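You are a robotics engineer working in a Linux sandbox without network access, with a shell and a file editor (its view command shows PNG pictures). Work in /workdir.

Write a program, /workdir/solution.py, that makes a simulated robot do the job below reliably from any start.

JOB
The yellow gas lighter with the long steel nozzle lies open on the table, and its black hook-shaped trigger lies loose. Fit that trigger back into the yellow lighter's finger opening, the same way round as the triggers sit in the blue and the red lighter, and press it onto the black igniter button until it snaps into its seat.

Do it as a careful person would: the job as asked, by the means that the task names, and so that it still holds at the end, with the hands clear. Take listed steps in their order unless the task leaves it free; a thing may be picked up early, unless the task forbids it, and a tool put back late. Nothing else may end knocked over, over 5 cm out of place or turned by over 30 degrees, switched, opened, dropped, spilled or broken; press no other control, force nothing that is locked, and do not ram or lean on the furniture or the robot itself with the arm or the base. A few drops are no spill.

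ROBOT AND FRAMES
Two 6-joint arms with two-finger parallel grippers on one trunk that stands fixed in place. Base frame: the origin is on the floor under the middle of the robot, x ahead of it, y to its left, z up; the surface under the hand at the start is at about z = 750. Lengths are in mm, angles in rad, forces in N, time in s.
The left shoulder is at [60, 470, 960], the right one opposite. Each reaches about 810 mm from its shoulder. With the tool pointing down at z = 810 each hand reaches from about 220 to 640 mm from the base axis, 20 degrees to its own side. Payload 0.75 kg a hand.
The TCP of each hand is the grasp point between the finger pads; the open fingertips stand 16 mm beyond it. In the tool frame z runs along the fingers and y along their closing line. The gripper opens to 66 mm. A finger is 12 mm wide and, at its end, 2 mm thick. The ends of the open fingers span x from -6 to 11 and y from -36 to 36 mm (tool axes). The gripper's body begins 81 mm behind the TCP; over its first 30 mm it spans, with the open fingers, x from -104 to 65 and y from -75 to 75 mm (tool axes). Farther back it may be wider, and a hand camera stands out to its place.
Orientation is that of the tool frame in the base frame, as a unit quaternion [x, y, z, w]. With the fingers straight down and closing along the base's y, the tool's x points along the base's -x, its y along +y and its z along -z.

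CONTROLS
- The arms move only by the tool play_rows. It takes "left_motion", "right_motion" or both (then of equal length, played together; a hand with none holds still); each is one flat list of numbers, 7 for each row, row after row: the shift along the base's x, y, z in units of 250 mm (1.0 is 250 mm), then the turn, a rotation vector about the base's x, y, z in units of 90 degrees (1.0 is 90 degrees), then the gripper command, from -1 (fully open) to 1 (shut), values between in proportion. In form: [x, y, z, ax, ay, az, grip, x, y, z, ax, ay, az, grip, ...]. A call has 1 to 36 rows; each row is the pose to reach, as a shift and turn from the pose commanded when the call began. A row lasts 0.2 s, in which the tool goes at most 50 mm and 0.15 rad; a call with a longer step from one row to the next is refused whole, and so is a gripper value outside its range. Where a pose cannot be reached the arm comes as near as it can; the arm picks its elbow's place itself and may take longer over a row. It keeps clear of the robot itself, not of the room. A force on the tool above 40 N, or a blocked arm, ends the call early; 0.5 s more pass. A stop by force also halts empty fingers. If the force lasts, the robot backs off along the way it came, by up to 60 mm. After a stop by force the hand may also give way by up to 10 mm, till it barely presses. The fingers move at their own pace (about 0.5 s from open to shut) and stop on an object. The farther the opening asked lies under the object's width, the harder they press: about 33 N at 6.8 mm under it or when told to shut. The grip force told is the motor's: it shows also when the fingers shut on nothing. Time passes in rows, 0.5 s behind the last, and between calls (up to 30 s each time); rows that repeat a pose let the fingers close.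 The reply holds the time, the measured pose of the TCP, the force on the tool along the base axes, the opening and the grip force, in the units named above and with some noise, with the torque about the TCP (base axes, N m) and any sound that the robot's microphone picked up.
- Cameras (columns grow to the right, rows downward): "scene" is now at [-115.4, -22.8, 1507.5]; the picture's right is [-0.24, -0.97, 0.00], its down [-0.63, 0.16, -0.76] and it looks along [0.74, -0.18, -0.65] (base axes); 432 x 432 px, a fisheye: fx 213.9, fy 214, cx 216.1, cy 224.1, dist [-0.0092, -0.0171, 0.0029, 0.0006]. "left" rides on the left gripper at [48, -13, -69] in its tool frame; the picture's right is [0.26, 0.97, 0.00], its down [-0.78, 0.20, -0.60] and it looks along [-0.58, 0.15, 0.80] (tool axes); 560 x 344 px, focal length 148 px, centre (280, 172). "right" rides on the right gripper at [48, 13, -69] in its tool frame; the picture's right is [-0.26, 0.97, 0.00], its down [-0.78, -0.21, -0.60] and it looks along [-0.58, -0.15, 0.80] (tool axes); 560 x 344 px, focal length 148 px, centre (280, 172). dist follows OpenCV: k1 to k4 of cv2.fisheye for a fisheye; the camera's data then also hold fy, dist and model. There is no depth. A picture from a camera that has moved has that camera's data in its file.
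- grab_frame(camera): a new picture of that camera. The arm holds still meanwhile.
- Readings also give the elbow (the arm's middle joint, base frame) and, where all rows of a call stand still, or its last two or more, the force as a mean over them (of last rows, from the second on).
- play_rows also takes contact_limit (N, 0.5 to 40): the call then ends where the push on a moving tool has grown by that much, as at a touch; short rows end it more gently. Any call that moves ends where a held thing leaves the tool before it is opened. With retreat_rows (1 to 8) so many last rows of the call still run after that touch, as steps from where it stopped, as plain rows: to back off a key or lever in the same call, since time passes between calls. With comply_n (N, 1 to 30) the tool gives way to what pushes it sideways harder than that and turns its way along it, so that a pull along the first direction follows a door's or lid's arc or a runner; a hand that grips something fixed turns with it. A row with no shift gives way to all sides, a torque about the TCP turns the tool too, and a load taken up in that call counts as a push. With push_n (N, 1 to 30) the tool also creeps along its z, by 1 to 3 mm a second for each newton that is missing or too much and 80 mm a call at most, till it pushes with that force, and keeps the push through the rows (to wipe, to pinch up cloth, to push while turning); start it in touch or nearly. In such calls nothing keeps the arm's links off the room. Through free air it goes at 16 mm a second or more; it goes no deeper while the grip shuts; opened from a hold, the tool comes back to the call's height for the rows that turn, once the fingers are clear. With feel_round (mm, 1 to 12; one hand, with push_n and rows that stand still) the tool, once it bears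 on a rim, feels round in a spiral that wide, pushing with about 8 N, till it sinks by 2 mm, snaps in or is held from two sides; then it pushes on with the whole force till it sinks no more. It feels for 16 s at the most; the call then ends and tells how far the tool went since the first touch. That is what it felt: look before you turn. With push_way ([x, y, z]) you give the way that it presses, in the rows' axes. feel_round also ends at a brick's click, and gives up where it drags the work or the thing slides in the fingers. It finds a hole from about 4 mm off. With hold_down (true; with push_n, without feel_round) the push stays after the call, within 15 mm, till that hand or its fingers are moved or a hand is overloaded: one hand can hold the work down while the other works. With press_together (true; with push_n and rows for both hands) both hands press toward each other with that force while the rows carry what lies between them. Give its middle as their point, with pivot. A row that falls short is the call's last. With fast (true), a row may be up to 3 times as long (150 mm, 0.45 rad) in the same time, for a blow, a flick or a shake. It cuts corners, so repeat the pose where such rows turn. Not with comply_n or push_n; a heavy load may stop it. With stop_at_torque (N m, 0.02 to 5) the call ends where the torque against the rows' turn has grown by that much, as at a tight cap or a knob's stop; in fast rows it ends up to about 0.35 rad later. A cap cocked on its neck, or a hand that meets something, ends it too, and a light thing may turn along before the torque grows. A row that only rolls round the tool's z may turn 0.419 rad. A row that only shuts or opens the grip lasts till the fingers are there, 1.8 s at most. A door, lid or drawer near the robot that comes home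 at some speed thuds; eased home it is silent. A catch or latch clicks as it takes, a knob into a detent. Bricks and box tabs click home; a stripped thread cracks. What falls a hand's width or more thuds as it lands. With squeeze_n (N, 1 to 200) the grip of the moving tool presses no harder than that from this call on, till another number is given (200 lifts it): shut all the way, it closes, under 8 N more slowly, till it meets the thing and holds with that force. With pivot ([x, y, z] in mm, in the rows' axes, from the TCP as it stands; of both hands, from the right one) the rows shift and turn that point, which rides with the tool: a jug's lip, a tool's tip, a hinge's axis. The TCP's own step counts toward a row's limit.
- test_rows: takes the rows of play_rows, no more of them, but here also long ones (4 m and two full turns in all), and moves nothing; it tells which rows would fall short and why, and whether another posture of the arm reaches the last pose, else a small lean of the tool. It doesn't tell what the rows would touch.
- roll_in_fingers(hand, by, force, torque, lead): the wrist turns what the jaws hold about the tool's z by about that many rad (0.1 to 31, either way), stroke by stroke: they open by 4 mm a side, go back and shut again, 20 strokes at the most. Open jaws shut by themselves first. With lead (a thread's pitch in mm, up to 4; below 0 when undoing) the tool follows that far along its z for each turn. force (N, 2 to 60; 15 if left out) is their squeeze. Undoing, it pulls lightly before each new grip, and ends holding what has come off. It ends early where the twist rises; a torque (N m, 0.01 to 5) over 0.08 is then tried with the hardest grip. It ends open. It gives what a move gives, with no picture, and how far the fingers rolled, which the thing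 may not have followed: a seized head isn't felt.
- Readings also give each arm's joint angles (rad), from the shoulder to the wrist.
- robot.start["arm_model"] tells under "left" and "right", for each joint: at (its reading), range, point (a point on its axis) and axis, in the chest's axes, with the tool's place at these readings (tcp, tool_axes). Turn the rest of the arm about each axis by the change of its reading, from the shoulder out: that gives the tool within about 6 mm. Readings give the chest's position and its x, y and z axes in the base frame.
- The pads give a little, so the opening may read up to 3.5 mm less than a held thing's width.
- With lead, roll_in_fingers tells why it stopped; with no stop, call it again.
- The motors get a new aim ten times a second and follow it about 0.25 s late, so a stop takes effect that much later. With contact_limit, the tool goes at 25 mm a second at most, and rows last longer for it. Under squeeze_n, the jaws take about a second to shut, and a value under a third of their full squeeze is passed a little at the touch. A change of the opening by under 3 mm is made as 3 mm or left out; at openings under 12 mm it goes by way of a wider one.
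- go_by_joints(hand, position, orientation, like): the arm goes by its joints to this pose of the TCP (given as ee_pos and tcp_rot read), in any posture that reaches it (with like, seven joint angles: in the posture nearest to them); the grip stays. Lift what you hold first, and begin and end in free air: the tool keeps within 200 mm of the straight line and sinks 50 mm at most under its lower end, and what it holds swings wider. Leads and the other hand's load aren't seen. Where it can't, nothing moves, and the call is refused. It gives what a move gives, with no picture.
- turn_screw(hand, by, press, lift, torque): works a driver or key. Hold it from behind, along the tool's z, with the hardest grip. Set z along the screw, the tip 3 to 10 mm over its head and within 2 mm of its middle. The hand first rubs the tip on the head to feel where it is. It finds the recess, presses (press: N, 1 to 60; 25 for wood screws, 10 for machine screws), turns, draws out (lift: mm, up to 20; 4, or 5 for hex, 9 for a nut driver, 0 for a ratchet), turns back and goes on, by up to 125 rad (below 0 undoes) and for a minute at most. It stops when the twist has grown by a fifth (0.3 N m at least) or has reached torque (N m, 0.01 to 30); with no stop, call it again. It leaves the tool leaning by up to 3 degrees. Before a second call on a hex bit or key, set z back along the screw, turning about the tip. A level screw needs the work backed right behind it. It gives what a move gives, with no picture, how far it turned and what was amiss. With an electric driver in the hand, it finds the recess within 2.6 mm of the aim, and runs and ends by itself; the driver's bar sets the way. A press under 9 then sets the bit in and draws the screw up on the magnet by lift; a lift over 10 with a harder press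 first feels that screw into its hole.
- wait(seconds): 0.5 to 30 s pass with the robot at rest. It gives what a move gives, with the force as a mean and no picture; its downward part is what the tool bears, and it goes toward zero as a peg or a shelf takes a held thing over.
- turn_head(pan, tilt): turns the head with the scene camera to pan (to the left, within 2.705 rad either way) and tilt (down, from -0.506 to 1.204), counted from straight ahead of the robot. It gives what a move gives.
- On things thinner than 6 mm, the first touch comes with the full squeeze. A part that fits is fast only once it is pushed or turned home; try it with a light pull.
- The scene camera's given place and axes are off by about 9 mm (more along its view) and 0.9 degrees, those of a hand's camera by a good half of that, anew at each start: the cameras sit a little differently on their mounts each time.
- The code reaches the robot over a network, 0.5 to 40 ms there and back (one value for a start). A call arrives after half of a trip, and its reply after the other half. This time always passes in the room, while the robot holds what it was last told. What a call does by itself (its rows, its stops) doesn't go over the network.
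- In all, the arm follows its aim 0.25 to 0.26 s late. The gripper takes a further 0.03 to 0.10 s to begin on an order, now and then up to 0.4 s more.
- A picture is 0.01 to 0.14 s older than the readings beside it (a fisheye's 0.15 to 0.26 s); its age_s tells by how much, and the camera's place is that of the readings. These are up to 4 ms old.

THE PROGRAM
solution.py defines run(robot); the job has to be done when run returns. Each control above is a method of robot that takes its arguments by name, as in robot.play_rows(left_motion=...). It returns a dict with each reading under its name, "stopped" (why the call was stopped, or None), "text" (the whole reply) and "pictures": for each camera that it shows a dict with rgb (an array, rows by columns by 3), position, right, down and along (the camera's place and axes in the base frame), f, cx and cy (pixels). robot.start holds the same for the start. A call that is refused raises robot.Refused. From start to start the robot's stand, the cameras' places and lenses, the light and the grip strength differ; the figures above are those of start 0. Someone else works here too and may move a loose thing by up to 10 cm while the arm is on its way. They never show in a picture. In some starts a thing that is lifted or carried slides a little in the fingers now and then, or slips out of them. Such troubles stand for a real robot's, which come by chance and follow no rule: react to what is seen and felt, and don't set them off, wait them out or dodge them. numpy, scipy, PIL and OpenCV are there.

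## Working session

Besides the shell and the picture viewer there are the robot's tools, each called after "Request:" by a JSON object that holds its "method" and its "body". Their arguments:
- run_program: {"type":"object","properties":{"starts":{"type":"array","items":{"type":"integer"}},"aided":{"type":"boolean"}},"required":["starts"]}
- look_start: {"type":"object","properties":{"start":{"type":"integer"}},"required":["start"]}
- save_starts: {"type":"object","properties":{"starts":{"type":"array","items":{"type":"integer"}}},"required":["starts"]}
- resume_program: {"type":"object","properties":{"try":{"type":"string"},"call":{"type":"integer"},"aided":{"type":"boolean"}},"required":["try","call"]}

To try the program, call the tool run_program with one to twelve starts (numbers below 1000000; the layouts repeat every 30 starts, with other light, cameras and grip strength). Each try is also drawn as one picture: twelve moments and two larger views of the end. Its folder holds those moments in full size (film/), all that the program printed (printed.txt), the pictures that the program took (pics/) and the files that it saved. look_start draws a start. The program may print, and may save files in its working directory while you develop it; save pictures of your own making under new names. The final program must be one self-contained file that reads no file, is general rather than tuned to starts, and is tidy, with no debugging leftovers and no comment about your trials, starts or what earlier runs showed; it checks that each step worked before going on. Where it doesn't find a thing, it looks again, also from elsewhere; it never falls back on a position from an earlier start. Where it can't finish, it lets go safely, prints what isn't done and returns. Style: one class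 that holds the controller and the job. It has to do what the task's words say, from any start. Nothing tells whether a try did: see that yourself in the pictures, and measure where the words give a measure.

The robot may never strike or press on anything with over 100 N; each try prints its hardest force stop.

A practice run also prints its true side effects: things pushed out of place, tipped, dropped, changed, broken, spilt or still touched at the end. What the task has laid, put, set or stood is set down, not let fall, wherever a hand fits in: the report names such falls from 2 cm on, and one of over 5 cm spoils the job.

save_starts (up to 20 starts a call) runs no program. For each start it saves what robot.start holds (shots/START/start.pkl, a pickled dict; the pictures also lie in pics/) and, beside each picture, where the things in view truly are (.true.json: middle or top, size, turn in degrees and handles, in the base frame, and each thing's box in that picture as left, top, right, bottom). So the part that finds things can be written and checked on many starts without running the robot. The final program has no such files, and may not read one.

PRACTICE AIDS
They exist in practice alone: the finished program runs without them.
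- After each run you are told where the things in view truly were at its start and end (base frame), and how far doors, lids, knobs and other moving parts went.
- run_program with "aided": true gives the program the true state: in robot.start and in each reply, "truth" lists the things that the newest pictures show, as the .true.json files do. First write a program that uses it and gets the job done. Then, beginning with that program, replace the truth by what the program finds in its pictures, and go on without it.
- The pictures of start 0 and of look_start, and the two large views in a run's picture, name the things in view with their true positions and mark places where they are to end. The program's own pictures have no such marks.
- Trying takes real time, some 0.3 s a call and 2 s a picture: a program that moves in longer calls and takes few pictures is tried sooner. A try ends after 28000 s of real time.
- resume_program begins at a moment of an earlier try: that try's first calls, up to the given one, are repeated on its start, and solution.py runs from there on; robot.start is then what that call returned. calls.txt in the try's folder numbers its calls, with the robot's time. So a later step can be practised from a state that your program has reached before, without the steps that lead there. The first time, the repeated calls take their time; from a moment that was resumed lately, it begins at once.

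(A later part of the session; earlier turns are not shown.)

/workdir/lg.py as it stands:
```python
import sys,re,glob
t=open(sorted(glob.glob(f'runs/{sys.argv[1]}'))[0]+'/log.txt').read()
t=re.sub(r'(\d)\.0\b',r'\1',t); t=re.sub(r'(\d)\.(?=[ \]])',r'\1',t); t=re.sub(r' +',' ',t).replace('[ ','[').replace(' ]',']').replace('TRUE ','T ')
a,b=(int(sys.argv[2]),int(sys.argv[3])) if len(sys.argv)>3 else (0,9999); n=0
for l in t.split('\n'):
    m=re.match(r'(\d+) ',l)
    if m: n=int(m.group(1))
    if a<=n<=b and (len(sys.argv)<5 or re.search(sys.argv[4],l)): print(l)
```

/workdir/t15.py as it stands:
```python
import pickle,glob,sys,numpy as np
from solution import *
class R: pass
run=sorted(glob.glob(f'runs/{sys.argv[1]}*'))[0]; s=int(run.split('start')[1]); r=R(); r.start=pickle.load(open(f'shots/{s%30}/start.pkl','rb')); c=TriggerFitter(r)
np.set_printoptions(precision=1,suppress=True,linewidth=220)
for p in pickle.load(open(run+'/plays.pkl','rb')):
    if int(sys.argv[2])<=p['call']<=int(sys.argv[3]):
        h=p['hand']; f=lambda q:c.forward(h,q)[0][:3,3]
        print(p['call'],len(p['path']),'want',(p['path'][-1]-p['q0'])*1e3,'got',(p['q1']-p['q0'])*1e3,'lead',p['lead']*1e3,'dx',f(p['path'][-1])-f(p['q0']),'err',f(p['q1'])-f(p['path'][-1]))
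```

```bash
cd /workdir; python3 t15.py 044_start5 26 37 | cut -c1-200; echo; python3 t15.py 044_start2 44 58| cut -c1-200; echo;  python3 lg.py 044_start3 0 110 'choose|Setb|held|settle|touch|HEARD'; echo; python3 lg.py 044_start7 0 170 'choose|Setb|held|settle|touch|HEARD|seat'
```

```text
26 1 want [-0.9  3.9 -0.6  3.  -7.4 -2.3] got [-1.1  0.2 -0.2  2.5 -2.4 -9.7] lead [-0.2 19.  -4.  -0.4 -5.4 -1.5] dx [ 0.5  0.8 -2. ] err [-0.1 -0.5  1.9]
28 2 want [-10.3 -18.8  22.   33.  -22.7 -16.6] got [ -9.3  -5.5  10.1  32.3 -27.3 -13.7] lead [-1.6 22.8 -4.4  1.2 -1.8 -0.6] dx [-0.3  1.1  3.7] err [ 1.3  2.1 -3.9]
29 3 want [ -0.7   0.  -14.9   1.2  35.5  -3.5] got [  1.   -0.6 -21.8  -0.5  40.6  -0.9] lead [ -1.8 -19.    4.    1.2  -0.5  -2. ] dx [-1.3 -2.1  3.9] err [0.6 1.5 2.2]
30 3 want [-1.7  0.   8.1  1.7 -6.5 -2.6] got [ -2.4  -0.1  13.7   0.7 -16.1   0.5] lead [-1.8 -7.   4.   1.2 -1.8 -2. ] dx [-0.6 -1.5 -2.2] err [ 0.4 -0.2 -1.4]
31 3 want [ 0.6  0.  -5.3  0.9  9.3 -3. ] got [-0.9 -0.6 -0.1 -1.8  9.   0.4] lead [-1.2 -6.9  1.2  1.2 -0.5 -2. ] dx [-0.4  0.2  1.4] err [-0.1 -2.1 -1. ]
32 3 want [ 1.6  0.  -4.   2.7 -1.2 -3.4] got [ -4.   -0.3  11.   10.5 -12.8  -8.1] lead [-0.5 -6.2  1.2  1.2 -1.6 -2. ] dx [0.1 2.1 1. ] err [-0.8 -3.  -3.9]
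33 3 want [  5.5   0.  -14.4  -7.8  11.    4.7] got [  7.   -0.2 -23.8 -12.5  21.9   0.6] lead [-0.5 -6.   1.2  0.4 -0.5 -0.6] dx [0.8 3.  3.9] err [0.9 0.7 2.7]
34 3 want [ -1.5   0.    9.9   4.7 -11.5   4.1] got [ -0.2  -0.6  20.5   4.1 -17.5   8.5] lead [-1.8 -5.7  4.   1.2 -1.8 -0.6] dx [-0.9 -0.7 -2.7] err [-2.  -1.3 -2.5]
35 3 want [-1.3  0.  -9.3  0.6  4.6 -4.3] got [-1.4 -1.  -4.4  6.7  1.7 -3.7] lead [-1.8 -5.1  1.2  1.2 -0.5 -2. ] dx [2.  1.3 2.5] err [-1.5  0.  -0.8]
36 3 want [ 0.1  0.  -2.8 -6.1  0.5 -0.6] got [-0.3  0.   1.3 -7.9 -4.1 -5. ] lead [-1.7 -4.1  1.2  0.4 -0.5 -2. ] dx [ 1.5 -0.   0.8] err [ 0.1 -0.7 -1.1]
37 3 want [ 0.4  0.  -4.2  1.8  4.7  4.4] got [ -0.2  -0.2 -18.7   0.9  17.3   6.9] lead [-1.4 -4.1  1.2  1.2 -0.5 -0.6] dx [-0.1  0.7  1.1] err [2.  1.4 4. ]

45 3 want [  7.    0.   12.6 -11.1 -30.8   6.1] got [  6.8  -0.1  20.8  -3.5 -40.    2.1] lead [-1.7  7.3  3.4  1.2 -0.7 -2. ] dx [ 0.2 -0.7 -2.8] err [-1.3  0.5 -1.5]
46 3 want [ 0.2  0.  -7.9 -7.6  8.9  4. ] got [ -2.    0.4 -12.6  -8.4  17.6   1.6] lead [-1.6  7.4  1.2  0.4 -0.5 -0.6] dx [ 1.3 -0.5  1.5] err [0.6 0.5 0.8]
47 3 want [ 2.2  0.   3.8  0.7 -7.4  2.4] got [ 2.  -0.4  5.8  0.  -9.   3.2] lead [-0.5  7.   4.   1.2 -1.8 -0.6] dx [-0.6 -0.5 -0.8] err [-0.1  0.5 -0.3]
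48 3 want [ 0.3  0.  -1.   0.8  0.  -0.8] got [-0.8  0.1  0.7  0.8 -3.1 -3.6] lead [-1.6  7.4  2.1  1.2 -0.5 -2. ] dx [ 0.1 -0.5  0.3] err [ 0.4  0.4 -0.4]
49 3 want [ 1.   0.  -1.9 -0.   3.5  2.8] got [ 1.1  0.1 -6.1 -8.   5.5 10.4] lead [-0.7  7.3  2.4  1.2 -0.5 -0.6] dx [-0.4 -0.4  0.4] err [ 1.5 -0.1  0.7]
50 3 want [-0.1  0.   3.9  8.  -1.6 -7.5] got [ -1.2   0.3   8.2  14.   -1.  -13.9] lead [-1.8  7.2  4.   1.2 -1.8 -2. ] dx [-1.5  0.1 -0.7] err [-1.5  1.  -1. ]
51 3 want [ 1.1  0.  -4.8 -6.1  0.3  6.4] got [ 1.7 -0.2  2.9 -0.3 -6.1  2.2] lead [-0.7  6.9  1.2  0.4 -1.8 -0.6] dx [ 1.5 -1.   1. ] err [-1.8  0.7 -1.5]
52 3 want [-0.6  0.  -7.2 -5.8  5.5  4.2] got [  0.5   0.5  -9.2 -12.3   7.   11.6] lead [-1.8  7.2  1.2  0.4 -0.5 -0.6] dx [ 1.8 -0.7  1.5] err [0.4 0.  0.1]
54 3 want [ -8.1   0.   21.9  44.3 -31.2 -48.8] got [ -8.    0.   20.8  45.1 -31.8 -49.2] lead [-1.8  6.6  4.   1.2 -1.8 -2. ] dx [-1.5  0.3 -3.5] err [ 0.3 -0.5  0.3]
57 3 want [  0.2 -55.   -7.  -21.7  60.   27.9] got [ -1.  -49.7 -12.4 -23.2  61.4  26.7] lead [-1.8  6.6  4.   0.4 -1.2 -1.6] dx [ 0.1 -0.  24.5] err [ 1.2 -0.2 -1.1]
58 3 want [  0.8 -56.  -11.4 -19.6  63.3  27.9] got [ -0.1 -52.5 -21.7 -20.2  72.   29.7] lead [  0.5 -19.   -1.2  -0.4   0.5   2. ] dx [-0.2  0.  26.1] err [ 1.4 -1.1  1. ]

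4 choose left side -1 lean -20 [0, 0]
19 settle 0 [-1 0.9 -0.4] [-0.5 -0 0.1]
25 touch 6 [-0.2 1.2 -10.4] [426.6 -24.6 748.3] F [8.6 -8.6 12.9]
29 settle 2 [0.5 0.2 -0] [0.4 0 -0.1]
31 v9 held [1 2.1 -0.4 -2.4 1.6 2.7] w 11.8 seat [96.5 -89.2 -0 5.6 -2.7 17.1]
33 v10 held [1 2.1 -0.9 -2.7 2.6 2.5] w 11.8 seat [95.8 -88.3 15.3 7 -3 17.3]
35 v11 held [0.7 2.2 -1.6 2.1 3.2 2] w 11.8 seat [3 -3 35.3 -5.6 -0.7 1.1]
37 settle 2 [0.6 -1.7 1.7] [-0.9 -1.8 0.3]
Setback: the trigger isn't held as it should be
42 settle 1 [-2 0.2 -0.5] [0.3 0.5 -0.2]
53 choose right side -1 lean 15 [0, 2]
71 settle 2 [0.2 -0.6 -0.1] [0.7 -1.2 -0.4]
77 touch 6 [-0 1.7 -9.8] [428.2 -35.7 759.3] F [7 6.5 10.7]
82 settle 3 [0.6 -0.3 0.7] [-0.2 0.5 0.1]
84 v24 held [0.6 0 0.1 2.5 -0.1 1.9] w 11.8 seat [112.7 -79.8 11.3 -1.3 -1.3 18.7]
86 v25 held [0.7 0.2 -0.2 2.2 -0.5 1.6] w 11.8 seat [111.3 -82.9 26.3 -1.5 -0.4 19.1]
88 v26 held [0.8 2.2 -0.2 -0.4 -0.3 0.5] w 11.5 seat [1.4 -2.3 23.4 2.2 -0.6 1.2]
91 settle 3 [-0.9 -0.3 -1] [-0.2 0.1 -0.2]
92 v27 held [0.9 2.3 -0.4 -0.3 -0.5 0.7] w 11.5 seat [-0.8 -0.8 17.2 -0.2 0.3 -0.3]
93 settle 1 [0 -0.5 -0.9] [0.1 0.2 0.2]
94 v28 held [1 2.3 -0.6 -1.2 -0.8 0.3] w 11.5 seat [0.2 -0.6 9.3 0.8 0.5 0.6]
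Setback: the lighter is no longer where it was
100 settle 3 [-0.1 -0.7 1] [-0.2 -0.3 0.1]
107 choose left side -1 lean -25 [2, 0]

9 choose right side -1 lean 15 [0, 0]
30 settle 5 [-0.3 -0.8 -1.5] [-0.3 0.1 0.1]
34 touch 4 [-0.3 0.4 -6] [426.4 -32.3 752] F [-6 -7.5 8.7]
40 settle 4 [-0 -0.7 -0.7] [-0.2 0 0.2]
42 v11 held [0.2 -0.4 -0.9 -0.2 1 0.9] w 11.9 seat [93.4 -79.8 -4.2 2.1 -1.2 17.6]
44 v12 held [0.2 -0.4 -1 -0.4 1.6 1.2] w 11.5 seat [91.9 -82.3 10.7 2 -1.1 17.3]
46 v13 held [0.1 -0.3 -1.1 0 1.4 1.3] w 11.5 seat [2.8 -0.9 27.2 -0.6 -0.9 0.1]
48 settle 2 [-1.2 -0.2 -0.9] [-1 0.5 0.2]
49 v14 held [0.3 -0.2 -1.2 0.3 2.1 1.9] w 11.5 seat [-1.3 -0.4 17.3 -1.3 -0.3 -0.4]
50 settle 1 [-0.3 -0.6 -0.3] [-0.6 0.6 0]
51 v15 held [0.1 -0.3 -1 -0.6 2.5 1.9] w 11.5 seat [-0.1 -0.6 9.7 0.3 0.1 0]
Setback: the lighter is no longer where it was
56 settle 2 [0.1 1.3 0.7] [0 -0.5 -0.1]
62 choose right side -1 lean 15 [0, 2]
77 settle 2 [0.9 0.4 2.2] [0.5 -1 -0.4]
82 touch 5 [-0.1 -0.6 -9.5] [428.8 -32.6 751.9] F [1.3 -2.7 20.3]
86 settle 2 [0.3 0.7 0.4] [-0.3 0.3 -0.1]
88 v24 held [-0 -0.4 0 0 0.8 0.6] w 11.5 seat [94.3 -79.7 -3.3 1.3 -1.4 16.6]
90 v25 held [0 -0.2 -0.3 -0 1.3 0.8] w 11.5 seat [92.1 -83.2 8.1 0.5 -0.9 16.5]
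92 v26 held [0.2 1.9 -0.2 -2.3 1.6 1.1] w 11.2 seat [3.3 -1.5 26.4 1.9 -1.5 -0]
93 settle 1 [-0 -0 -0] [-0.1 -0 -0.1]
94 v27 held [0.2 2 -0.3 -2.1 1.6 1.2] w 11.2 seat [-0.1 -0.1 18.1 -0.3 -0 -0.3]
99 settle 5 [0.5 -0.3 0.4] [-0.1 0.1 0.2]
100 v28 held [0.1 1.8 -0.2 -3.5 1.9 1.2] w 11.2 seat [0.7 -0.1 10.3 1.3 -0.2 0.2]
109 settle 9 [0.2 -0.5 -0.6] [1.7 -0.9 -0.1]
110 v29 held [0.1 2.6 0.7 -12 1.9 -4.6] w 11.2 seat [0.5 -1.1 4.9 10.3 -0.6 5.6]
115 settle 5 [-0.1 0.2 -0.8] [1.3 -0.8 -0.3]
116 v30 held [-0.2 4.4 -0.7 5 1.4 -1.1] w 11.2 seat [-0.2 -1.3 5 -15.6 0.3 -3.7]
118 choose left side 1 lean 0 [0]
126 v32 seat None
Setback: the trigger doesn't lie on its seat
Setback: the trigger is nowhere to be seen
```

```bash
cd /workdir; ls; ls src; cat mk.sh src/mk.sh 2>/dev/null; wc -l src/*.py
```

```text
__pycache__
an3.py
an4.py
an5.py
an6.py
crop.py
e1.py
e2.py
e3.py
fing.pkl
fing.py
geo.py
hull.py
lg.py
lib.py
lig.pkl
ligfit.py
log.txt
mk.sh
ov.py
pics
plot.py
pp.py
refit_t.py
runs
sfm.py
sfm_L.pkl
shots
show.py
solution.py
src
src_037
src_old
start0
sv.py
sv2.py
t1.py
t10.py
t11.py
t12.py
t13.py
t14.py
t15.py
t2.py
t3.py
t4.py
t5.py
t6.py
t7.py
t8.py
t9.py
trig.pkl
trig.py
v
views_L.pkl
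vis.py
xr.sh
zoom.py
arm.py
dbg.py
head.py
job.py
r1.py
x.py
x1.py
x10.py
x11.py
x12.py
x13.py
x14.py
x15.py
x16.py
x17.py
x18.py
x19.py
x2.py
x20.py
x21.py
x3.py
x30.py
x31.py
x32.py
x4.py
x5.py
x6.py
x7.py
x8.py
x9.py
xc.py
xd.py
xe.py
#!/bin/bash
cd /workdir/src; cat "$@" > ../solution.py; python3 -m py_compile ../solution.py
  214 src/arm.py
   66 src/dbg.py
  386 src/head.py
  190 src/job.py
    5 src/r1.py
   19 src/x.py
   22 src/x1.py
   27 src/x10.py
   19 src/x11.py
   15 src/x12.py
   15 src/x13.py
   12 src/x14.py
    7 src/x15.py
    9 src/x16.py
    7 src/x17.py
    8 src/x18.py
    7 src/x19.py
   21 src/x2.py
   16 src/x20.py
   16 src/x21.py
    9 src/x3.py
   15 src/x30.py
   24 src/x31.py
   18 src/x32.py
   13 src/x4.py
   13 src/x5.py
    9 src/x6.py
   11 src/x7.py
   16 src/x8.py
   16 src/x9.py
   43 src/xc.py
   15 src/xd.py
   17 src/xe.py
 1300 total
```

```bash
cd /workdir/src; cat head.py
```

```text
"""Fit the loose trigger into the open yellow gas lighter and press it into its seat.

Lengths are in mm and angles in rad. Poses are 4 x 4 matrices. The pose of a hand is
that of the point between its fingertips, with the tool's axes.
"""
import cv2
import numpy as np
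from scipy.ndimage import gaussian_filter1d, map_coordinates
from scipy.spatial.transform import Rotation


def turn(vector):
    return Rotation.from_rotvec(vector).as_matrix()


def rotvec(matrix):
    return Rotation.from_matrix(matrix).as_rotvec()


def frame(position=(0, 0, 0), rotation=np.eye(3)):
    pose = np.eye(4)
    pose[:3, :3], pose[:3, 3] = rotation, position
    return pose


def shift(x=0, y=0, z=0):
    return frame((x, y, z))


def spin(x=0, y=0, z=0):
    """A turn by a rotation vector in degrees."""
    return frame(rotation=turn(np.radians([x, y, z])))


def inv(pose):
    return frame(-pose[:3, :3].T @ pose[:3, 3], pose[:3, :3].T)


def apply(pose, points):
    return np.asarray(points, float) @ pose[:3, :3].T + pose[:3, 3]


def coords(pose):
    return np.r_[pose[:3, 3], rotvec(pose[:3, :3])]


def gap(start, goal):
    """Shift and turn, along the base axes, that lead from one pose to another."""
    return np.r_[goal[:3, 3] - start[:3, 3], rotvec(goal[:3, :3] @ start[:3, :3].T)]


def advance(pose, step):
    return frame(pose[:3, 3] + step[:3], turn(step[3:]) @ pose[:3, :3])


def unit(vectors):
    return vectors / (np.linalg.norm(vectors, axis=-1, keepdims=True) + 1e-12)


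def size(vector):
    return float(np.linalg.norm(vector))


# The robot.
HANDS = ("left", "right")
TABLE = 750.0
TIP = shift(3.3, 0, 16.6)  # fingertips in the tool frame
DOWN = spin(y=180)
OPEN = 66.0
JOINTS = [0, 1, 3, 4, 5, 6]
SHOULDER, ROLL = 1, 5
PLAY = np.array([1.8, 19.0, 4.0, 1.2, 1.8, 2.0]) * 1e-3  # lead that overcomes a joint's friction
SOFTNESS = np.array([1, 1, 1, 6, 6, 6])  # how the joints give under the same torque
PARKING = {"left": (290, 330, 940), "right": (290, -330, 940)}
LOOKOUTS = {hand: [(x, y * side, 900) for y in (60, 220) for x in (380, 280)] for hand, side in zip(HANDS, (1, -1))}
ATTEMPTS = 8
FOCAL, CENTRE, PICTURE = 148.2, np.array([279.5, 171.5]), (344, 560)
MOUNT = {
    "left": frame((44.6, -12.6, -86.4), turn(rotvec([[0.2563, -0.7759, -0.5765], [0.9666, 0.2055, 0.1532], [0, -0.5965, 0.8026]]))),
    "right": frame((44.6, 12.6, -86.4), turn(rotvec([[-0.2563, -0.7759, -0.5765], [0.9666, -0.2055, -0.1532], [0, -0.5965, 0.8026]]))),
}
FINGER_NEAR, FINGER_FAR = np.array([5.11, 0.2, 0.09]), np.array([-5.08, 0.21, -0.13])
NEAR_RISE, FAR_RISE = np.array([0.206, 0.422, -1]), np.array([-0.343, 0.089, -1])
FINGER_PARTS = (
    [FINGER_NEAR, FINGER_FAR, FINGER_FAR + 80 * FAR_RISE, FINGER_NEAR + 48 * NEAR_RISE, (15, 7.3, -48)],
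    [(14, 7, -48), (14, 20, -48), (16, 29, -52), (17, 34, -60), (17, 36, -70), (17, 46, -88), (-32, 46, -88), (-32, 7.5, -85)],
)

# Weights of red, green, blue and clipped brightness that rise from a thing to its surroundings.
YELLOW, BLACK, BLACK_ON_YELLOW, FINGER = (-1, 1, 0, 0), (-0.45, 1, 0, 0), (0.7, 0.3, 0, 0), (0, 0, 0, 1)

# Shapes are upright walls: (corners counter-clockwise, closed, foot, top, colour).
# The lighter's frame lies on the table under its middle, with x toward the nozzle.
LIGHTER_RIM = [
    ([(-134.7, -2.6), (-135.4, -8.2), (-135.4, -14.1), (-133.4, -18.8), (-129.6, -21.4), (-124, -22.4),
      (-112, -22.9), (-98, -22.8), (-81, -21.7)], False, 5, 9, YELLOW),
    ([(-70, -20.6), (-58, -20.7), (-46, -20.6), (-34.1, -19.7), (-22, -18.4), (-9.9, -16.9), (-0.7, -15.6),
      (0.5, -12.8), (2, -12.3), (13, -12.1)], False, 8.3, 9, YELLOW),
    ([(13, 1.8), (-2.4, 1.9), (-5.4, 3.1), (-7.8, 8.1), (-10.3, 13.4), (-14.3, 17.5), (-18.9, 20), (-25, 21.5),
      (-31.8, 21.9), (-44.2, 21.4), (-57.8, 20.2), (-74.1, 18.3), (-90.1, 16.4), (-106, 13.9), (-120.2, 10.8),
      (-130.4, 8.1), (-133.9, 5.3), (-135.4, 0)], False, 7.5, 9, YELLOW),
    ([(22, -10.3), (90, -9.9)], False, 9.6, 10.2, YELLOW),
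    ([(90, 0.2), (22, 0)], False, 7.8, 10.3, YELLOW),
]
LIGHTER_INSIDE = [
    ([(-48.7, 16.9), (-45.6, 18), (-36, 18.3), (-27.3, 18.5), (-21.6, 17.3), (-17.1, 15), (-13.4, 11.1)],
     False, 7.3, 9.2, YELLOW),
    ([(-51.7, 8.8), (-50.9, 12.8), (-49.5, 16.4)], False, 2.7, 4.6, YELLOW),
    ([(-14.8, -6), (-24.9, -7.5), (-35.5, -9.2), (-41.8, -9.3), (-45.9, -8.2)], False, 1.6, 4.6, YELLOW),
]
# The trigger's frame lies at half its height, with x from the stubs toward the blade's end.
TRIGGER_WALLS = [
    ([(-11.5, 11.3), (-12.6, 7.1), (-12.7, 2.8), (-12.2, -2.6), (-10.1, -6.2), (-7.7, -9.9), (5, -9.9), (0.9, -5.5),
      (-0.5, -1.9), (-1.3, 3.7), (-0.9, 10.7), (-2.9, 11.9)], True, -2.8, 2.8, BLACK),
    ([(-3.4, 11.3), (-0.9, 9.7), (0.4, 13.6), (-0.5, 14.5), (-1.7, 14.1)], True, -2.4, 2.4, BLACK),
    ([(-7.7, -9.9), (-7.7, -12.6), (19.4, -12.5), (19.5, -10.1)], True, -3.3, 3.3, BLACK),
    ([(-22.7, -0.2), (-22.8, -3.7), (-10.4, -3.7), (-10.4, -0.1)], True, -1.8, 1.8, BLACK),
    ([(-16.9, 3.7), (-16.9, 1.4), (-12, 1.4), (-12, 3.8)], True, -1.8, 1.8, BLACK),
]
TRIGGER_REST = 4.0  # height of its frame when it lies on the table
SEAT = shift(-32.2, 1.5, 9.0) @ spin(z=-7)  # the fitted trigger in the lighter's frame


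def pointing(point, side, lean):
    """A hand with its fingertips at a point, closing along x and leaning about x, its camera on one side of y."""
    return shift(*point) @ spin(x=lean) @ spin(z=-90 * side) @ DOWN


def holding(side, lean):
    """The hand in the trigger's frame, across the free end of the hook, which stands over the finger opening."""
    return shift(-6.3, 9.5) @ spin(z=-8) @ pointing((0, lean / 15, abs(lean) / 30), side, lean)


def pressing(side, lean):
    """The shut hand in the trigger's frame, on the root of the blade, where a press doesn't tip it."""
    return shift(-1, -10) @ spin(z=7) @ pointing((0, -5 * (lean < 0), 3.3 + (lean < 0) * abs(lean) / 12), side, lean)


def edge_table(rows, solids=()):
    rows = np.array(rows)
    return dict(point=rows[:, :3], along=rows[:, 3:6], face1=rows[:, 6:9], face2=rows[:, 9:12],
                colour=rows[:, 12:], solids=solids)


def wall_edges(walls, pitch):
    """Points on the edges of walls, each with its direction and the two faces that meet in it."""
    rows = []
    for corners, closed, foot, top, colour in walls:
        corners = np.array(corners, float)
        normals = []
        for a, b in zip(corners, np.roll(corners, -1, 0) if closed else corners[1:]):
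            along = unit(b - a)
            normals.append(np.array([along[1], -along[0], 0]))
            count = max(1, round(size(b - a) / pitch))
            for share in (np.arange(count) + 0.5) / count:
                for z, cap in ((foot, -1), (top, 1)):
                    rows.append(np.r_[a + share * (b - a), z, along, 0, normals[-1], 0, 0, cap, colour])
        for i in range(len(normals) if closed else 0):
            if np.cross(normals[i - 1], normals[i])[2] > 0.3:
                for z in np.linspace(foot, top, 5)[1:-1]:
                    rows.append(np.r_[corners[i], z, 0, 0, 1, normals[i - 1], normals[i], colour])
    return edge_table(rows, [(np.array(c, float), foot, top) for c, closed, foot, top, _ in walls if closed])


def finger_edges(width):
    lines = ((FINGER_NEAR, NEAR_RISE, np.linspace(3, 42, 20), (1, 0, 0.206), (0, 1, 0.422)),
             (FINGER_NEAR, FINGER_FAR - FINGER_NEAR, np.linspace(0.25, 0.75, 4), (0, -1, 0), (0, 0, 1)),
             (FINGER_FAR, FAR_RISE, np.linspace(3, 62, 24), (0, -1, -0.089), (-1, 0, 0.343)))
    rows = []
    for side in (-1, 1):
        for corner, along, places, face1, face2 in lines:
            for place in places:
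                parts = np.array([corner + place * along + (0, width / 2, 0), unit(along), face1, face2])
                rows.append(np.r_[(parts * (1, side, 1)).ravel(), FINGER])
    return edge_table(rows)


RIM = wall_edges(LIGHTER_RIM, 1.5)
LIGHTER = wall_edges(LIGHTER_RIM + LIGHTER_INSIDE, 1.5)
TRIGGER = wall_edges(TRIGGER_WALLS, 0.8)


def project(points):
    return points[..., :2] / np.maximum(points[..., 2:], 1e-3) * FOCAL + CENTRE


def silhouette(model, pose, scale=1):
    """Mask of the model's solids at a pose in the camera's frame."""
    mask = np.zeros((PICTURE[0] * scale, PICTURE[1] * scale), np.uint8)
    for corners, foot, top in model["solids"]:
        low, high = (project(apply(pose, np.c_[corners, np.full(len(corners), z)])) for z in (foot, top))
        sides = [np.array([low[i - 1], low[i], high[i], high[i - 1]]) for i in range(len(corners))]
        for face in [low, high] + sides:
            fine = np.clip((face + 0.5) * scale - 0.5, -1e4, 1e4) * 16
            cv2.fillPoly(mask, [np.round(fine).astype(np.int32)], 1, shift=4)
    return mask


def finger_mask(mount, width):
    mask = np.zeros(PICTURE, np.uint8)
    for part in FINGER_PARTS:
        for side in (-1, 1):
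            corners = (np.array(part) + (0, width / 2, 0)) * (1, side, 1)
            pixels = np.clip(project(apply(inv(mount), corners)), -3000, 3000)
            cv2.fillConvexPoly(mask, cv2.convexHull(np.round(pixels).astype(np.int32)), 1)
    return cv2.dilate(mask, np.ones((5, 5)))


def sample(mask, pixels):
    index = np.round(pixels).astype(int).clip(0, np.array(mask.shape[1::-1]) - 1)
    return mask[index[..., 1], index[..., 0]]


def outline(model, pose, hidden):
    """The model's visible outline: indices of its points, their pixels and outward normals."""
    eye = inv(pose)[:3, 3] - model["point"]
    index = np.flatnonzero((eye * model["face1"]).sum(1) * (eye * model["face2"]).sum(1) < 0)
    points = model["point"][index]
    seen = apply(pose, points)
    pixels = project(seen)
    along = project(apply(pose, points + 0.01 * model["along"][index])) - pixels
    outward = project(apply(pose, points + 0.01 * (model["face1"] + model["face2"])[index])) - pixels
    normals = unit(along[:, ::-1] * (1, -1))
    normals *= np.sign((normals * outward).sum(1))[:, None]
    keep = (seen[:, 2] > 10) & (np.abs(pixels - CENTRE) < CENTRE - 3).all(1) & (sample(hidden, pixels) == 0)
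    if model["solids"]:
        mask = silhouette(model, pose, 4)
        for distance in (0.5, 1.2, 2):
            keep &= sample(mask, (pixels + distance * normals + 0.5) * 4 - 0.5) == 0
    return index[keep], pixels[keep], normals[keep]


def find_edges(image, pixels, normals, colours, reach):
    """Offset along each normal to the steepest rise of the weighted colour, and that steepness."""
    steps = np.arange(-reach - 1, reach + 1.01, 0.25)
    rays = pixels[:, None] + steps[:, None] * normals[:, None]
    profile = sum(colours[:, k, None] * map_coordinates(image[..., k], [rays[..., 1], rays[..., 0]], order=1, mode="nearest")
                  for k in range(4))
    slope = 4 * gaussian_filter1d(profile, 2.5, axis=1, order=1)
    rows = np.arange(len(pixels))
    peak = 4 + (slope[:, 4:-4] * (1 - 0.3 * (steps[4:-4] / reach) ** 2)).argmax(1)
    for _ in range(2):
        peak = np.clip(peak + np.sign(slope[rows[:, None], peak[:, None] + (0, -1, 1)].argmax(1).choose((0, -1, 1))),
                       1, len(steps) - 2)
    before, at, after = (slope[rows, peak + k] for k in (-1, 0, 1))
    return steps[peak] + 0.25 * np.clip(0.5 * (before - after) / np.minimum(before - 2 * at + after, -1e-9), -1, 1), at


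def fit(image, hidden, model, prior, spread, reaches, pose=None, pivot=np.eye(4)):
    """Pose of a model in the camera's frame that lays its outline on the picture's edges.

    spread is the prior's uncertainty (mm and degrees) about the pivot, in the model's axes.
    Also returns the share and the number of outline points that lie on an edge.
    """
    pose = prior if pose is None else pose
    stiffness = 1 / np.r_[spread[:3], np.radians(spread[3:])] ** 2
    for reach in list(reaches) + [None]:
        index, pixels, normals = outline(model, pose, hidden)
        if len(index) < 10:
            return pose, 0.0, 0
        offsets, slopes = find_edges(image, pixels, normals, model["colour"][index], reach or 2)
        if reach is None:
            good = (slopes > 4) & (np.abs(offsets) < 0.7)
            return pose, good.mean(), int(good.sum())
        points = apply(inv(pivot), model["point"][index])
        jacobian = np.array([((project(apply(pose @ pivot @ advance(np.eye(4), step), points)) - pixels) * normals).sum(1)
                             for step in 1e-5 * np.eye(6)]).T / 1e-5
        weights = (slopes > 4) / (1 + (4 * offsets / reach) ** 2) / max(0.5, reach / 4) ** 2
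        drift = coords(inv(prior @ pivot) @ pose @ pivot)
        step = np.linalg.solve(jacobian.T @ (jacobian * weights[:, None]) + np.diag(stiffness),
                               jacobian.T @ (weights * offsets) - stiffness * drift)
        pose = pose @ pivot @ advance(np.eye(4), step) @ inv(pivot)


def channels(rgb):
    rgb = np.asarray(rgb, np.float32)
    return np.dstack([rgb, np.minimum(rgb.max(2), 140)])


def find_mount(image, hand, width):
    """Place of a hand's camera, from the edges of its open fingers."""
    eye = MOUNT[hand]
    pose, share, _ = fit(image, np.zeros(PICTURE, np.uint8), finger_edges(width), inv(eye), (4.5, 3, 4.5, 0.3, 0.3, 0.3),
                         (35, 25, 12, 6, 3, 2, 2), pivot=frame(eye[:3, 3]))
    return inv(pose), share


def plan_view(layer, hidden, eye, height, pitch):
    """A layer of the picture laid on the plane at this height above the table, and the corner of that map."""
    corner = eye[:2, 3] + eye[:2, 2] * (eye[2, 3] - TABLE) * 0.5
    radius = np.clip(1.6 * (eye[2, 3] - TABLE), 200, 420)
    corner = corner - radius
    x, y = np.meshgrid(*(start + np.arange(0, 2 * radius, pitch) for start in corner))
    seen = apply(inv(eye), np.dstack([x, y, np.full_like(x, TABLE + height)]))
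    pixels = project(seen).astype(np.float32)
    valid = (seen[..., 2] > 10) & (np.abs(pixels - CENTRE) < CENTRE).all(2) & (sample(hidden, pixels) == 0)
    plan = cv2.remap(layer.astype(np.float32), pixels[..., 0], pixels[..., 1], cv2.INTER_LINEAR)
    return np.where(valid, plan, 0).astype(np.float32), corner


def candidates(layer, hidden, eye, shape, height, pitch, count=3):
    """Poses on the table at which a shape fits the bright parts of a layer best.

    shape is a list of (polygon, filled), drawn in order about its own origin.
    """
    plan, corner = plan_view(layer, hidden, eye, height, pitch)
    half = int(max(np.linalg.norm(polygon, axis=1).max() for polygon, _ in shape) / pitch) + 6
    yaws = np.arange(0, 360, 7.5)
    best, best_yaw = np.full(plan.shape, -1, np.float32), np.zeros(plan.shape)
    for yaw in yaws:
        inside = np.zeros((2 * half + 1, 2 * half + 1), np.uint8)
        for polygon, filled in shape:
            corners = np.array(polygon) @ spin(z=yaw)[:2, :2].T / pitch + half
            cv2.fillPoly(inside, [np.round(corners * 16).astype(np.int32)], 255 * filled, cv2.LINE_AA, 4)
        inside = inside / np.float32(255)
        around = cv2.dilate(inside, np.ones((7, 7))) - inside
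        score = cv2.filter2D(plan, -1, inside / inside.sum() - around / around.sum(), borderType=cv2.BORDER_CONSTANT)
        best_yaw[score > best] = yaw
        best = np.maximum(best, score)
    found = []
    for _ in range(count):
        row, column = np.unravel_index(best.argmax(), best.shape)
        if best[row, column] < 0.25:
            break
        found.append(shift(*(corner + pitch * np.array([column, row])), TABLE) @ spin(z=best_yaw[row, column]))
        cv2.circle(best, (int(column), int(row)), half // 2, -1, -1)
    return found


def darkness(image):
    level = image @ np.float32(BLACK) + 0.5 * np.ptp(image[..., :3], axis=2)
    return np.clip(2.0 - 2.5 * level / np.percentile(level, 75), 0, 1)


def yellowness(image):
    red, green, blue = image[..., 0], image[..., 1], image[..., 2]
    return np.clip(6 * (green - blue) / (red + 20) - 0.5, 0, 1) * (red > green)


LIGHTER_MIDDLE = shift(-62, 0, 0)
LIGHTER_SHAPE = [(apply(inv(LIGHTER_MIDDLE), np.c_[polygon, np.zeros(len(polygon))])[:, :2], filled) for polygon, filled in
                 ((sum((wall[0] for wall in LIGHTER_RIM[:3]), []), True), (sum((wall[0] for wall in LIGHTER_INSIDE[::-1]), []), False))]
TRIGGER_SHAPE = [(np.array(wall[0]), True) for wall in TRIGGER_WALLS]
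LIGHTER_PIVOT = shift(-40, 0, 9)


YELLOW_SPOTS = [(-40, -15, 5), (-30, -14, 5), (-22, -13, 5), (-62, 15, 6), (-70, 14, 6), (-80, 13, 6)]
IGNITER_SPOTS = [(-64, 5.5, 11), (-68, 5.5, 11), (-72, 5.5, 11)]


def fit_lighter(image, hidden, eye, guess):
    """The lighter's pose near a guess and the number of edge points that bear it out, or None."""
    prior = inv(eye) @ guess
    pose, _, _ = fit(image, hidden, RIM, prior, (10, 10, 4, 0.5, 0.5, 5), (10, 7, 5, 4), pivot=LIGHTER_PIVOT)
    pose, share, count = fit(image, hidden, LIGHTER, prior, (10, 10, 10, 2.3, 2.3, 4), (4, 3, 2, 2, 1.5), pose, LIGHTER_PIVOT)
    return (eye @ pose, count) if share > 0.7 and count > 80 else None


def is_open_lighter(image, hidden, eye, lighter):
    """Whether a thing of the lighter's shape is yellow and shows the black igniter, unlike the loose cover."""
    yellow, igniter = (project(apply(inv(eye) @ lighter, spots)) for spots in (YELLOW_SPOTS, IGNITER_SPOTS))
    in_view = (np.abs(igniter - CENTRE) < CENTRE).all() and not sample(hidden, igniter).any()
    return in_view and np.sort(sample(yellowness(image), yellow))[-3] > 0.5 and sample(darkness(image), igniter).mean() > 0.3


def fit_trigger(image, hidden, eye, guess, spread=(6, 6, 6, 2, 2, 8), least=0.87, pivot=np.eye(4)):
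    """The trigger's pose near a guess and the number of edge points that bear it out, or None."""
    pose, share, count = fit(image, hidden, TRIGGER, inv(eye) @ guess, spread, (4, 3, 3, 2, 2, 1.5, 1.5), pivot=pivot)
    return (eye @ pose, count) if share > least and count > 100 * least else None


def best(fits):
    return max(filter(None, fits), key=lambda found: found[1], default=(None, 0))[0]


def find_lighter(image, hidden, eye):
    fits = (fit_lighter(image, hidden, eye, place @ inv(LIGHTER_MIDDLE))
            for place in candidates(yellowness(image), hidden, eye, LIGHTER_SHAPE, 7, 3))
    return best(found for found in fits if found and is_open_lighter(image, hidden, eye, found[0]))


def find_trigger(image, hidden, eye):
    return best(fit_trigger(image, hidden, eye, place @ shift(z=TRIGGER_REST))
                for place in candidates(darkness(image), hidden, eye, TRIGGER_SHAPE, 5, 1.3))
```

```bash
cd /workdir/src; cat arm.py
```

```text
class Setback(Exception):
    """A step didn't work; the job goes on from what is then seen."""


class TriggerFitter:
    """The controller of both arms and the job."""

    def __init__(self, robot):
        self.robot = robot
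        self.state = dict(robot.start)
        self.chain = {hand: self.read_chain(robot.start, hand) for hand in HANDS}
        self.mount = {}
        self.opening = {hand: OPEN for hand in HANDS}
        self.lead = {hand: np.zeros(6) for hand in HANDS}  # how far each joint's aim is ahead of the joint
        self.lighter = self.trigger = None  # poses, as last seen
        self.held = None  # the trigger in the frame of the hand that holds it
        self.source = None  # where that hand took it
        self.laid_in = self.snapped = False

    # Kinematics

    @staticmethod
    def read_chain(start, hand):
        model = start["arm_model"][hand]
        chest = frame(start["chest position"], turn(rotvec(np.transpose(start["chest axes"]))))
        return dict(at=np.array(model["at"])[JOINTS], range=np.array(model["range"])[JOINTS],
                    point=apply(chest, np.array(model["point"])[JOINTS]),
                    axis=unit(np.array(model["axis"])[JOINTS] @ chest[:3, :3].T),
                    tip=chest @ frame(model["tcp"], turn(rotvec(np.transpose(model["tool_axes"])))) @ TIP)

    def forward(self, hand, angles):
        """The hand's pose and its Jacobian at these joint angles."""
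        chain, link = self.chain[hand], np.eye(4)
        axes, points = np.zeros((6, 3)), np.zeros((6, 3))
        for i, rotation in enumerate(turn(chain["axis"] * (angles - chain["at"])[:, None])):
            axes[i], points[i] = link[:3, :3] @ chain["axis"][i], apply(link, chain["point"][i])
            link = link @ frame(chain["point"][i] - rotation @ chain["point"][i], rotation)
        pose = link @ chain["tip"]
        return pose, np.vstack([np.cross(axes, pose[:3, 3] - points).T, axes.T])

    def inverse(self, hand, goal, angles, free=(1, 1, 1, 1, 1, 1)):
        """Joint angles for a pose, and what they leave of the way. Where it can't be had, the place comes first."""
        weights = np.repeat([1, 10], 3)
        low, high = (self.chain[hand]["range"] + (0.04, -0.04)).T
        free = np.array(free)
        for _ in range(60):
            pose, jacobian = self.forward(hand, angles)
            miss = gap(pose, goal)
            pull = jacobian.T @ (miss * weights ** 2)
            usable = free * ~((angles <= low) & (pull < 0) | (angles >= high) & (pull > 0))
            jacobian = jacobian * weights[:, None] * usable
            step = np.linalg.solve(jacobian.T @ jacobian + (4 + size(miss * weights) ** 2) * np.eye(6), pull * usable)
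            before, angles = angles, np.clip(angles + step / max(1, np.abs(step).max() / 0.3), low, high)
            if size(angles - before) < 1e-5:
                break
        return angles, miss

    def posture(self, hand, goal):
        """Joint angles for a pose far from the present one, and what they leave of the way."""
        angles, tool = self.chain[hand]["at"].copy(), self.chain[hand]["tip"]
        twist = Rotation.from_matrix(tool[:3, :3].T @ goal[:3, :3]).as_euler("xyz")[2]
        angles, _ = self.inverse(hand, goal @ spin(z=-np.degrees(twist)), angles)
        sense = np.sign(self.chain[hand]["axis"][ROLL] @ tool[:3, 2])
        angles[ROLL] = (angles[ROLL] + sense * twist + np.pi) % (2 * np.pi) - np.pi
        return self.inverse(hand, goal, angles)

    def strain(self, hand, goal):
        """Zero where a pose is reached with room to spare in every joint."""
        angles, miss = self.posture(hand, goal)
        room = np.abs(self.chain[hand]["range"] - angles[:, None]).min(1)
        return size(miss * np.repeat([1, 60], 3)) + 100 * np.maximum(0.25 - room, 0).sum()

    def pose(self, hand):
        return frame(self.state[hand + "_ee_pos"], Rotation.from_quat(self.state[hand + "_tcp_rot"]).as_matrix()) @ TIP

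    def angles(self, hand):
        """Joint angles, refined by the finer reading of the hand's place."""
        angles = np.array(self.state[hand + "_joint angles"])[JOINTS]
        pose, jacobian = self.forward(hand, angles)
        weights = 1 / np.array([0.1] * 3 + [7e-4] * 3)
        system = np.vstack([jacobian * weights[:, None], np.eye(6) / 6e-4])
        return angles + np.linalg.lstsq(system, np.r_[gap(pose, self.pose(hand)) * weights, np.zeros(6)], rcond=None)[0]

    def width(self, hand):
        return self.state[hand + "_grip_width"]

    def force(self, hand):
        return np.array(self.state[hand + "_ft_force"])

    # Motion

    def note(self, reply):
        self.state.update(reply)
        self.snapped |= "snap" in str(reply.get("heard"))
        return reply

    def aim(self, hand, aims):
        """Play rows through these joint aims, of which the first is the present one."""
        tools = [self.forward(hand, aim)[0] @ inv(TIP) for aim in aims]
        rows = [np.r_[gap(tools[0], tool) / np.repeat([250, np.pi / 2], 3), 1 - 2 * self.opening[hand] / OPEN]
                for tool in tools[1:] + tools[-1:]]
        reply = self.note(self.robot.play_rows(**{hand + "_motion": np.ravel(rows).tolist()}))
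        if reply["stopped"]:
            self.lead[hand] = np.zeros(6)
            raise Setback(f"the {hand} arm was {reply['stopped']}")

    def play(self, hand, path):
        """Take the joints along a path, aiming far enough ahead to overcome their friction.

        The aim of a joint that is to rest is eased back, so that it doesn't creep on.
        """
        start = self.angles(hand)
        lead, way = self.lead[hand], np.zeros(6)
        aims = [start + lead]
        resting = np.abs(np.array(path) - start).max(0) < 4e-4
        for here, there in zip([start] + path, path):
            moving = np.abs(there - here) > 2e-4
            way = np.where(moving & ~resting, np.sign(there - here), way)
            needed = np.where(resting, np.clip(lead, -0.4 * PLAY, 0.4 * PLAY), np.where(lead * way < PLAY, way * PLAY, lead))
            if abs(needed - lead)[SHOULDER] > PLAY[SHOULDER]:
                aims.append(here + needed)
            lead = needed
            aims.append(there + lead)
        self.aim(hand, aims)
        end = self.angles(hand)
        lead = aims[-1] - end
        slid = ((end - start) * way > 1.5e-3) | (np.abs(np.array(path) - start).max(0) > 4 * PLAY)
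        self.lead[hand] = np.where(slid, way * np.clip(lead * way, 0.3 * PLAY, PLAY), np.clip(lead, -3 * PLAY, 3 * PLAY))

    def move(self, hand, goal, pace=20):
        """Move the fingertips on a straight line, by pace mm a row."""
        start, first = self.pose(hand), self.angles(hand)
        way = gap(start, goal)
        last, _ = self.inverse(hand, goal, first) if size(way[3:]) < 0.2 else self.posture(hand, goal)
        count = int(np.ceil(max(size(way[:3]) / pace, np.abs(last - first).sum() / 0.11, 1)))
        path = []
        for share in np.arange(1, count) / count:
            angles = first + share * (last - first)
            between = frame(start[:3, 3] + share * way[:3], self.forward(hand, angles)[0][:3, :3])
            path.append(self.inverse(hand, between, angles)[0])
        path.append(last)
        for k in range(0, count, 26):
            self.play(hand, path[k:k + 26])

    def settle(self, hand, goal, across=0.6, height=1.0):
        """Bring the fingertips within these tolerances of a pose.

        The shoulder, which sticks most, rests for the last millimetres. The other joints
        lift the hand and land it again, so that each of them stops from the same side.
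        """
        goal = self.forward(hand, self.inverse(hand, goal, self.angles(hand))[0])[0]
        for _ in range(9):
            miss = gap(self.pose(hand), goal)
            if size(miss[:3]) > 7 or size(miss[3:]) > 0.06:
                self.move(hand, goal, 6)
            elif size(miss[:2]) > across or abs(miss[2]) > height:
                landed, _ = self.inverse(hand, goal, self.angles(hand), (1, 0, 1, 1, 1, 1))
                lifted, _ = self.inverse(hand, shift(z=6) @ goal, landed + (0.012, 0, 0, 0, 0, 0.02), (0, 0, 1, 1, 1, 0))
                self.play(hand, [lifted, lifted, landed])
            else:
                return

    def bear(self, hand, way, depth):
        """Press harder along a way by aiming this much deeper, or ease off.

        Each joint gets its share of the load, so that the fingertips aren't pushed aside.
        """
        angles = self.angles(hand)
        levers = way @ self.forward(hand, angles)[1][:3]
        step = depth * SOFTNESS * levers / (SOFTNESS @ levers ** 2)
        self.aim(hand, angles + self.lead[hand] + np.linspace(0, step, 3 + int(abs(depth) / 8)))
        self.lead[hand] = self.lead[hand] + step

    def grip(self, hand, opening):
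        self.opening[hand] = opening
        self.aim(hand, [self.angles(hand)] * 3)

    def rise(self, hand, height):
        """Lift the fingertips straight up until they are at least this high over the table."""
        missing = TABLE + height - self.pose(hand)[2, 3]
        if missing > 5:
            self.move(hand, shift(z=missing) @ self.pose(hand), 10)

    def travel(self, hand, goal):
        """A long move over everything on the table, with the other hand out of the way."""
        other = HANDS[hand == "left"]
        self.park(other)
        self.rise(hand, 60)
        self.move(hand, shift(z=max(TABLE + 85 - goal[2, 3], 0)) @ goal)
        self.move(hand, goal, 10)

    def park(self, hand):
        if size(self.pose(hand)[:3, 3] - PARKING[hand]) > 50:
            self.rise(hand, 80)
            self.move(hand, frame(PARKING[hand], DOWN[:3, :3]))

    def touch(self, hand, down, deepest):
        """Feel the way down in small steps until the fingertips rest on something."""
        start, depths = self.pose(hand), [0]
        while len(depths) < 3 or depths[-1] - depths[-3] > 0.5:
            if depths[-1] > deepest or len(depths) > deepest:
                raise Setback("the fingers felt nothing where they should")
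            self.move(hand, shift(*(depths[-1] + 2) * down) @ start)
            depths.append(gap(start, self.pose(hand))[:3] @ down)

    # Seeing

    def picture(self, hand):
        return channels(self.note(self.robot.grab_frame(camera=hand))["pictures"][hand]["rgb"])

    def look(self, hand):
        """A new picture, what the hand hides in it and the camera's pose."""
        return self.picture(hand), finger_mask(self.mount[hand], self.width(hand)), self.pose(hand) @ self.mount[hand]
```

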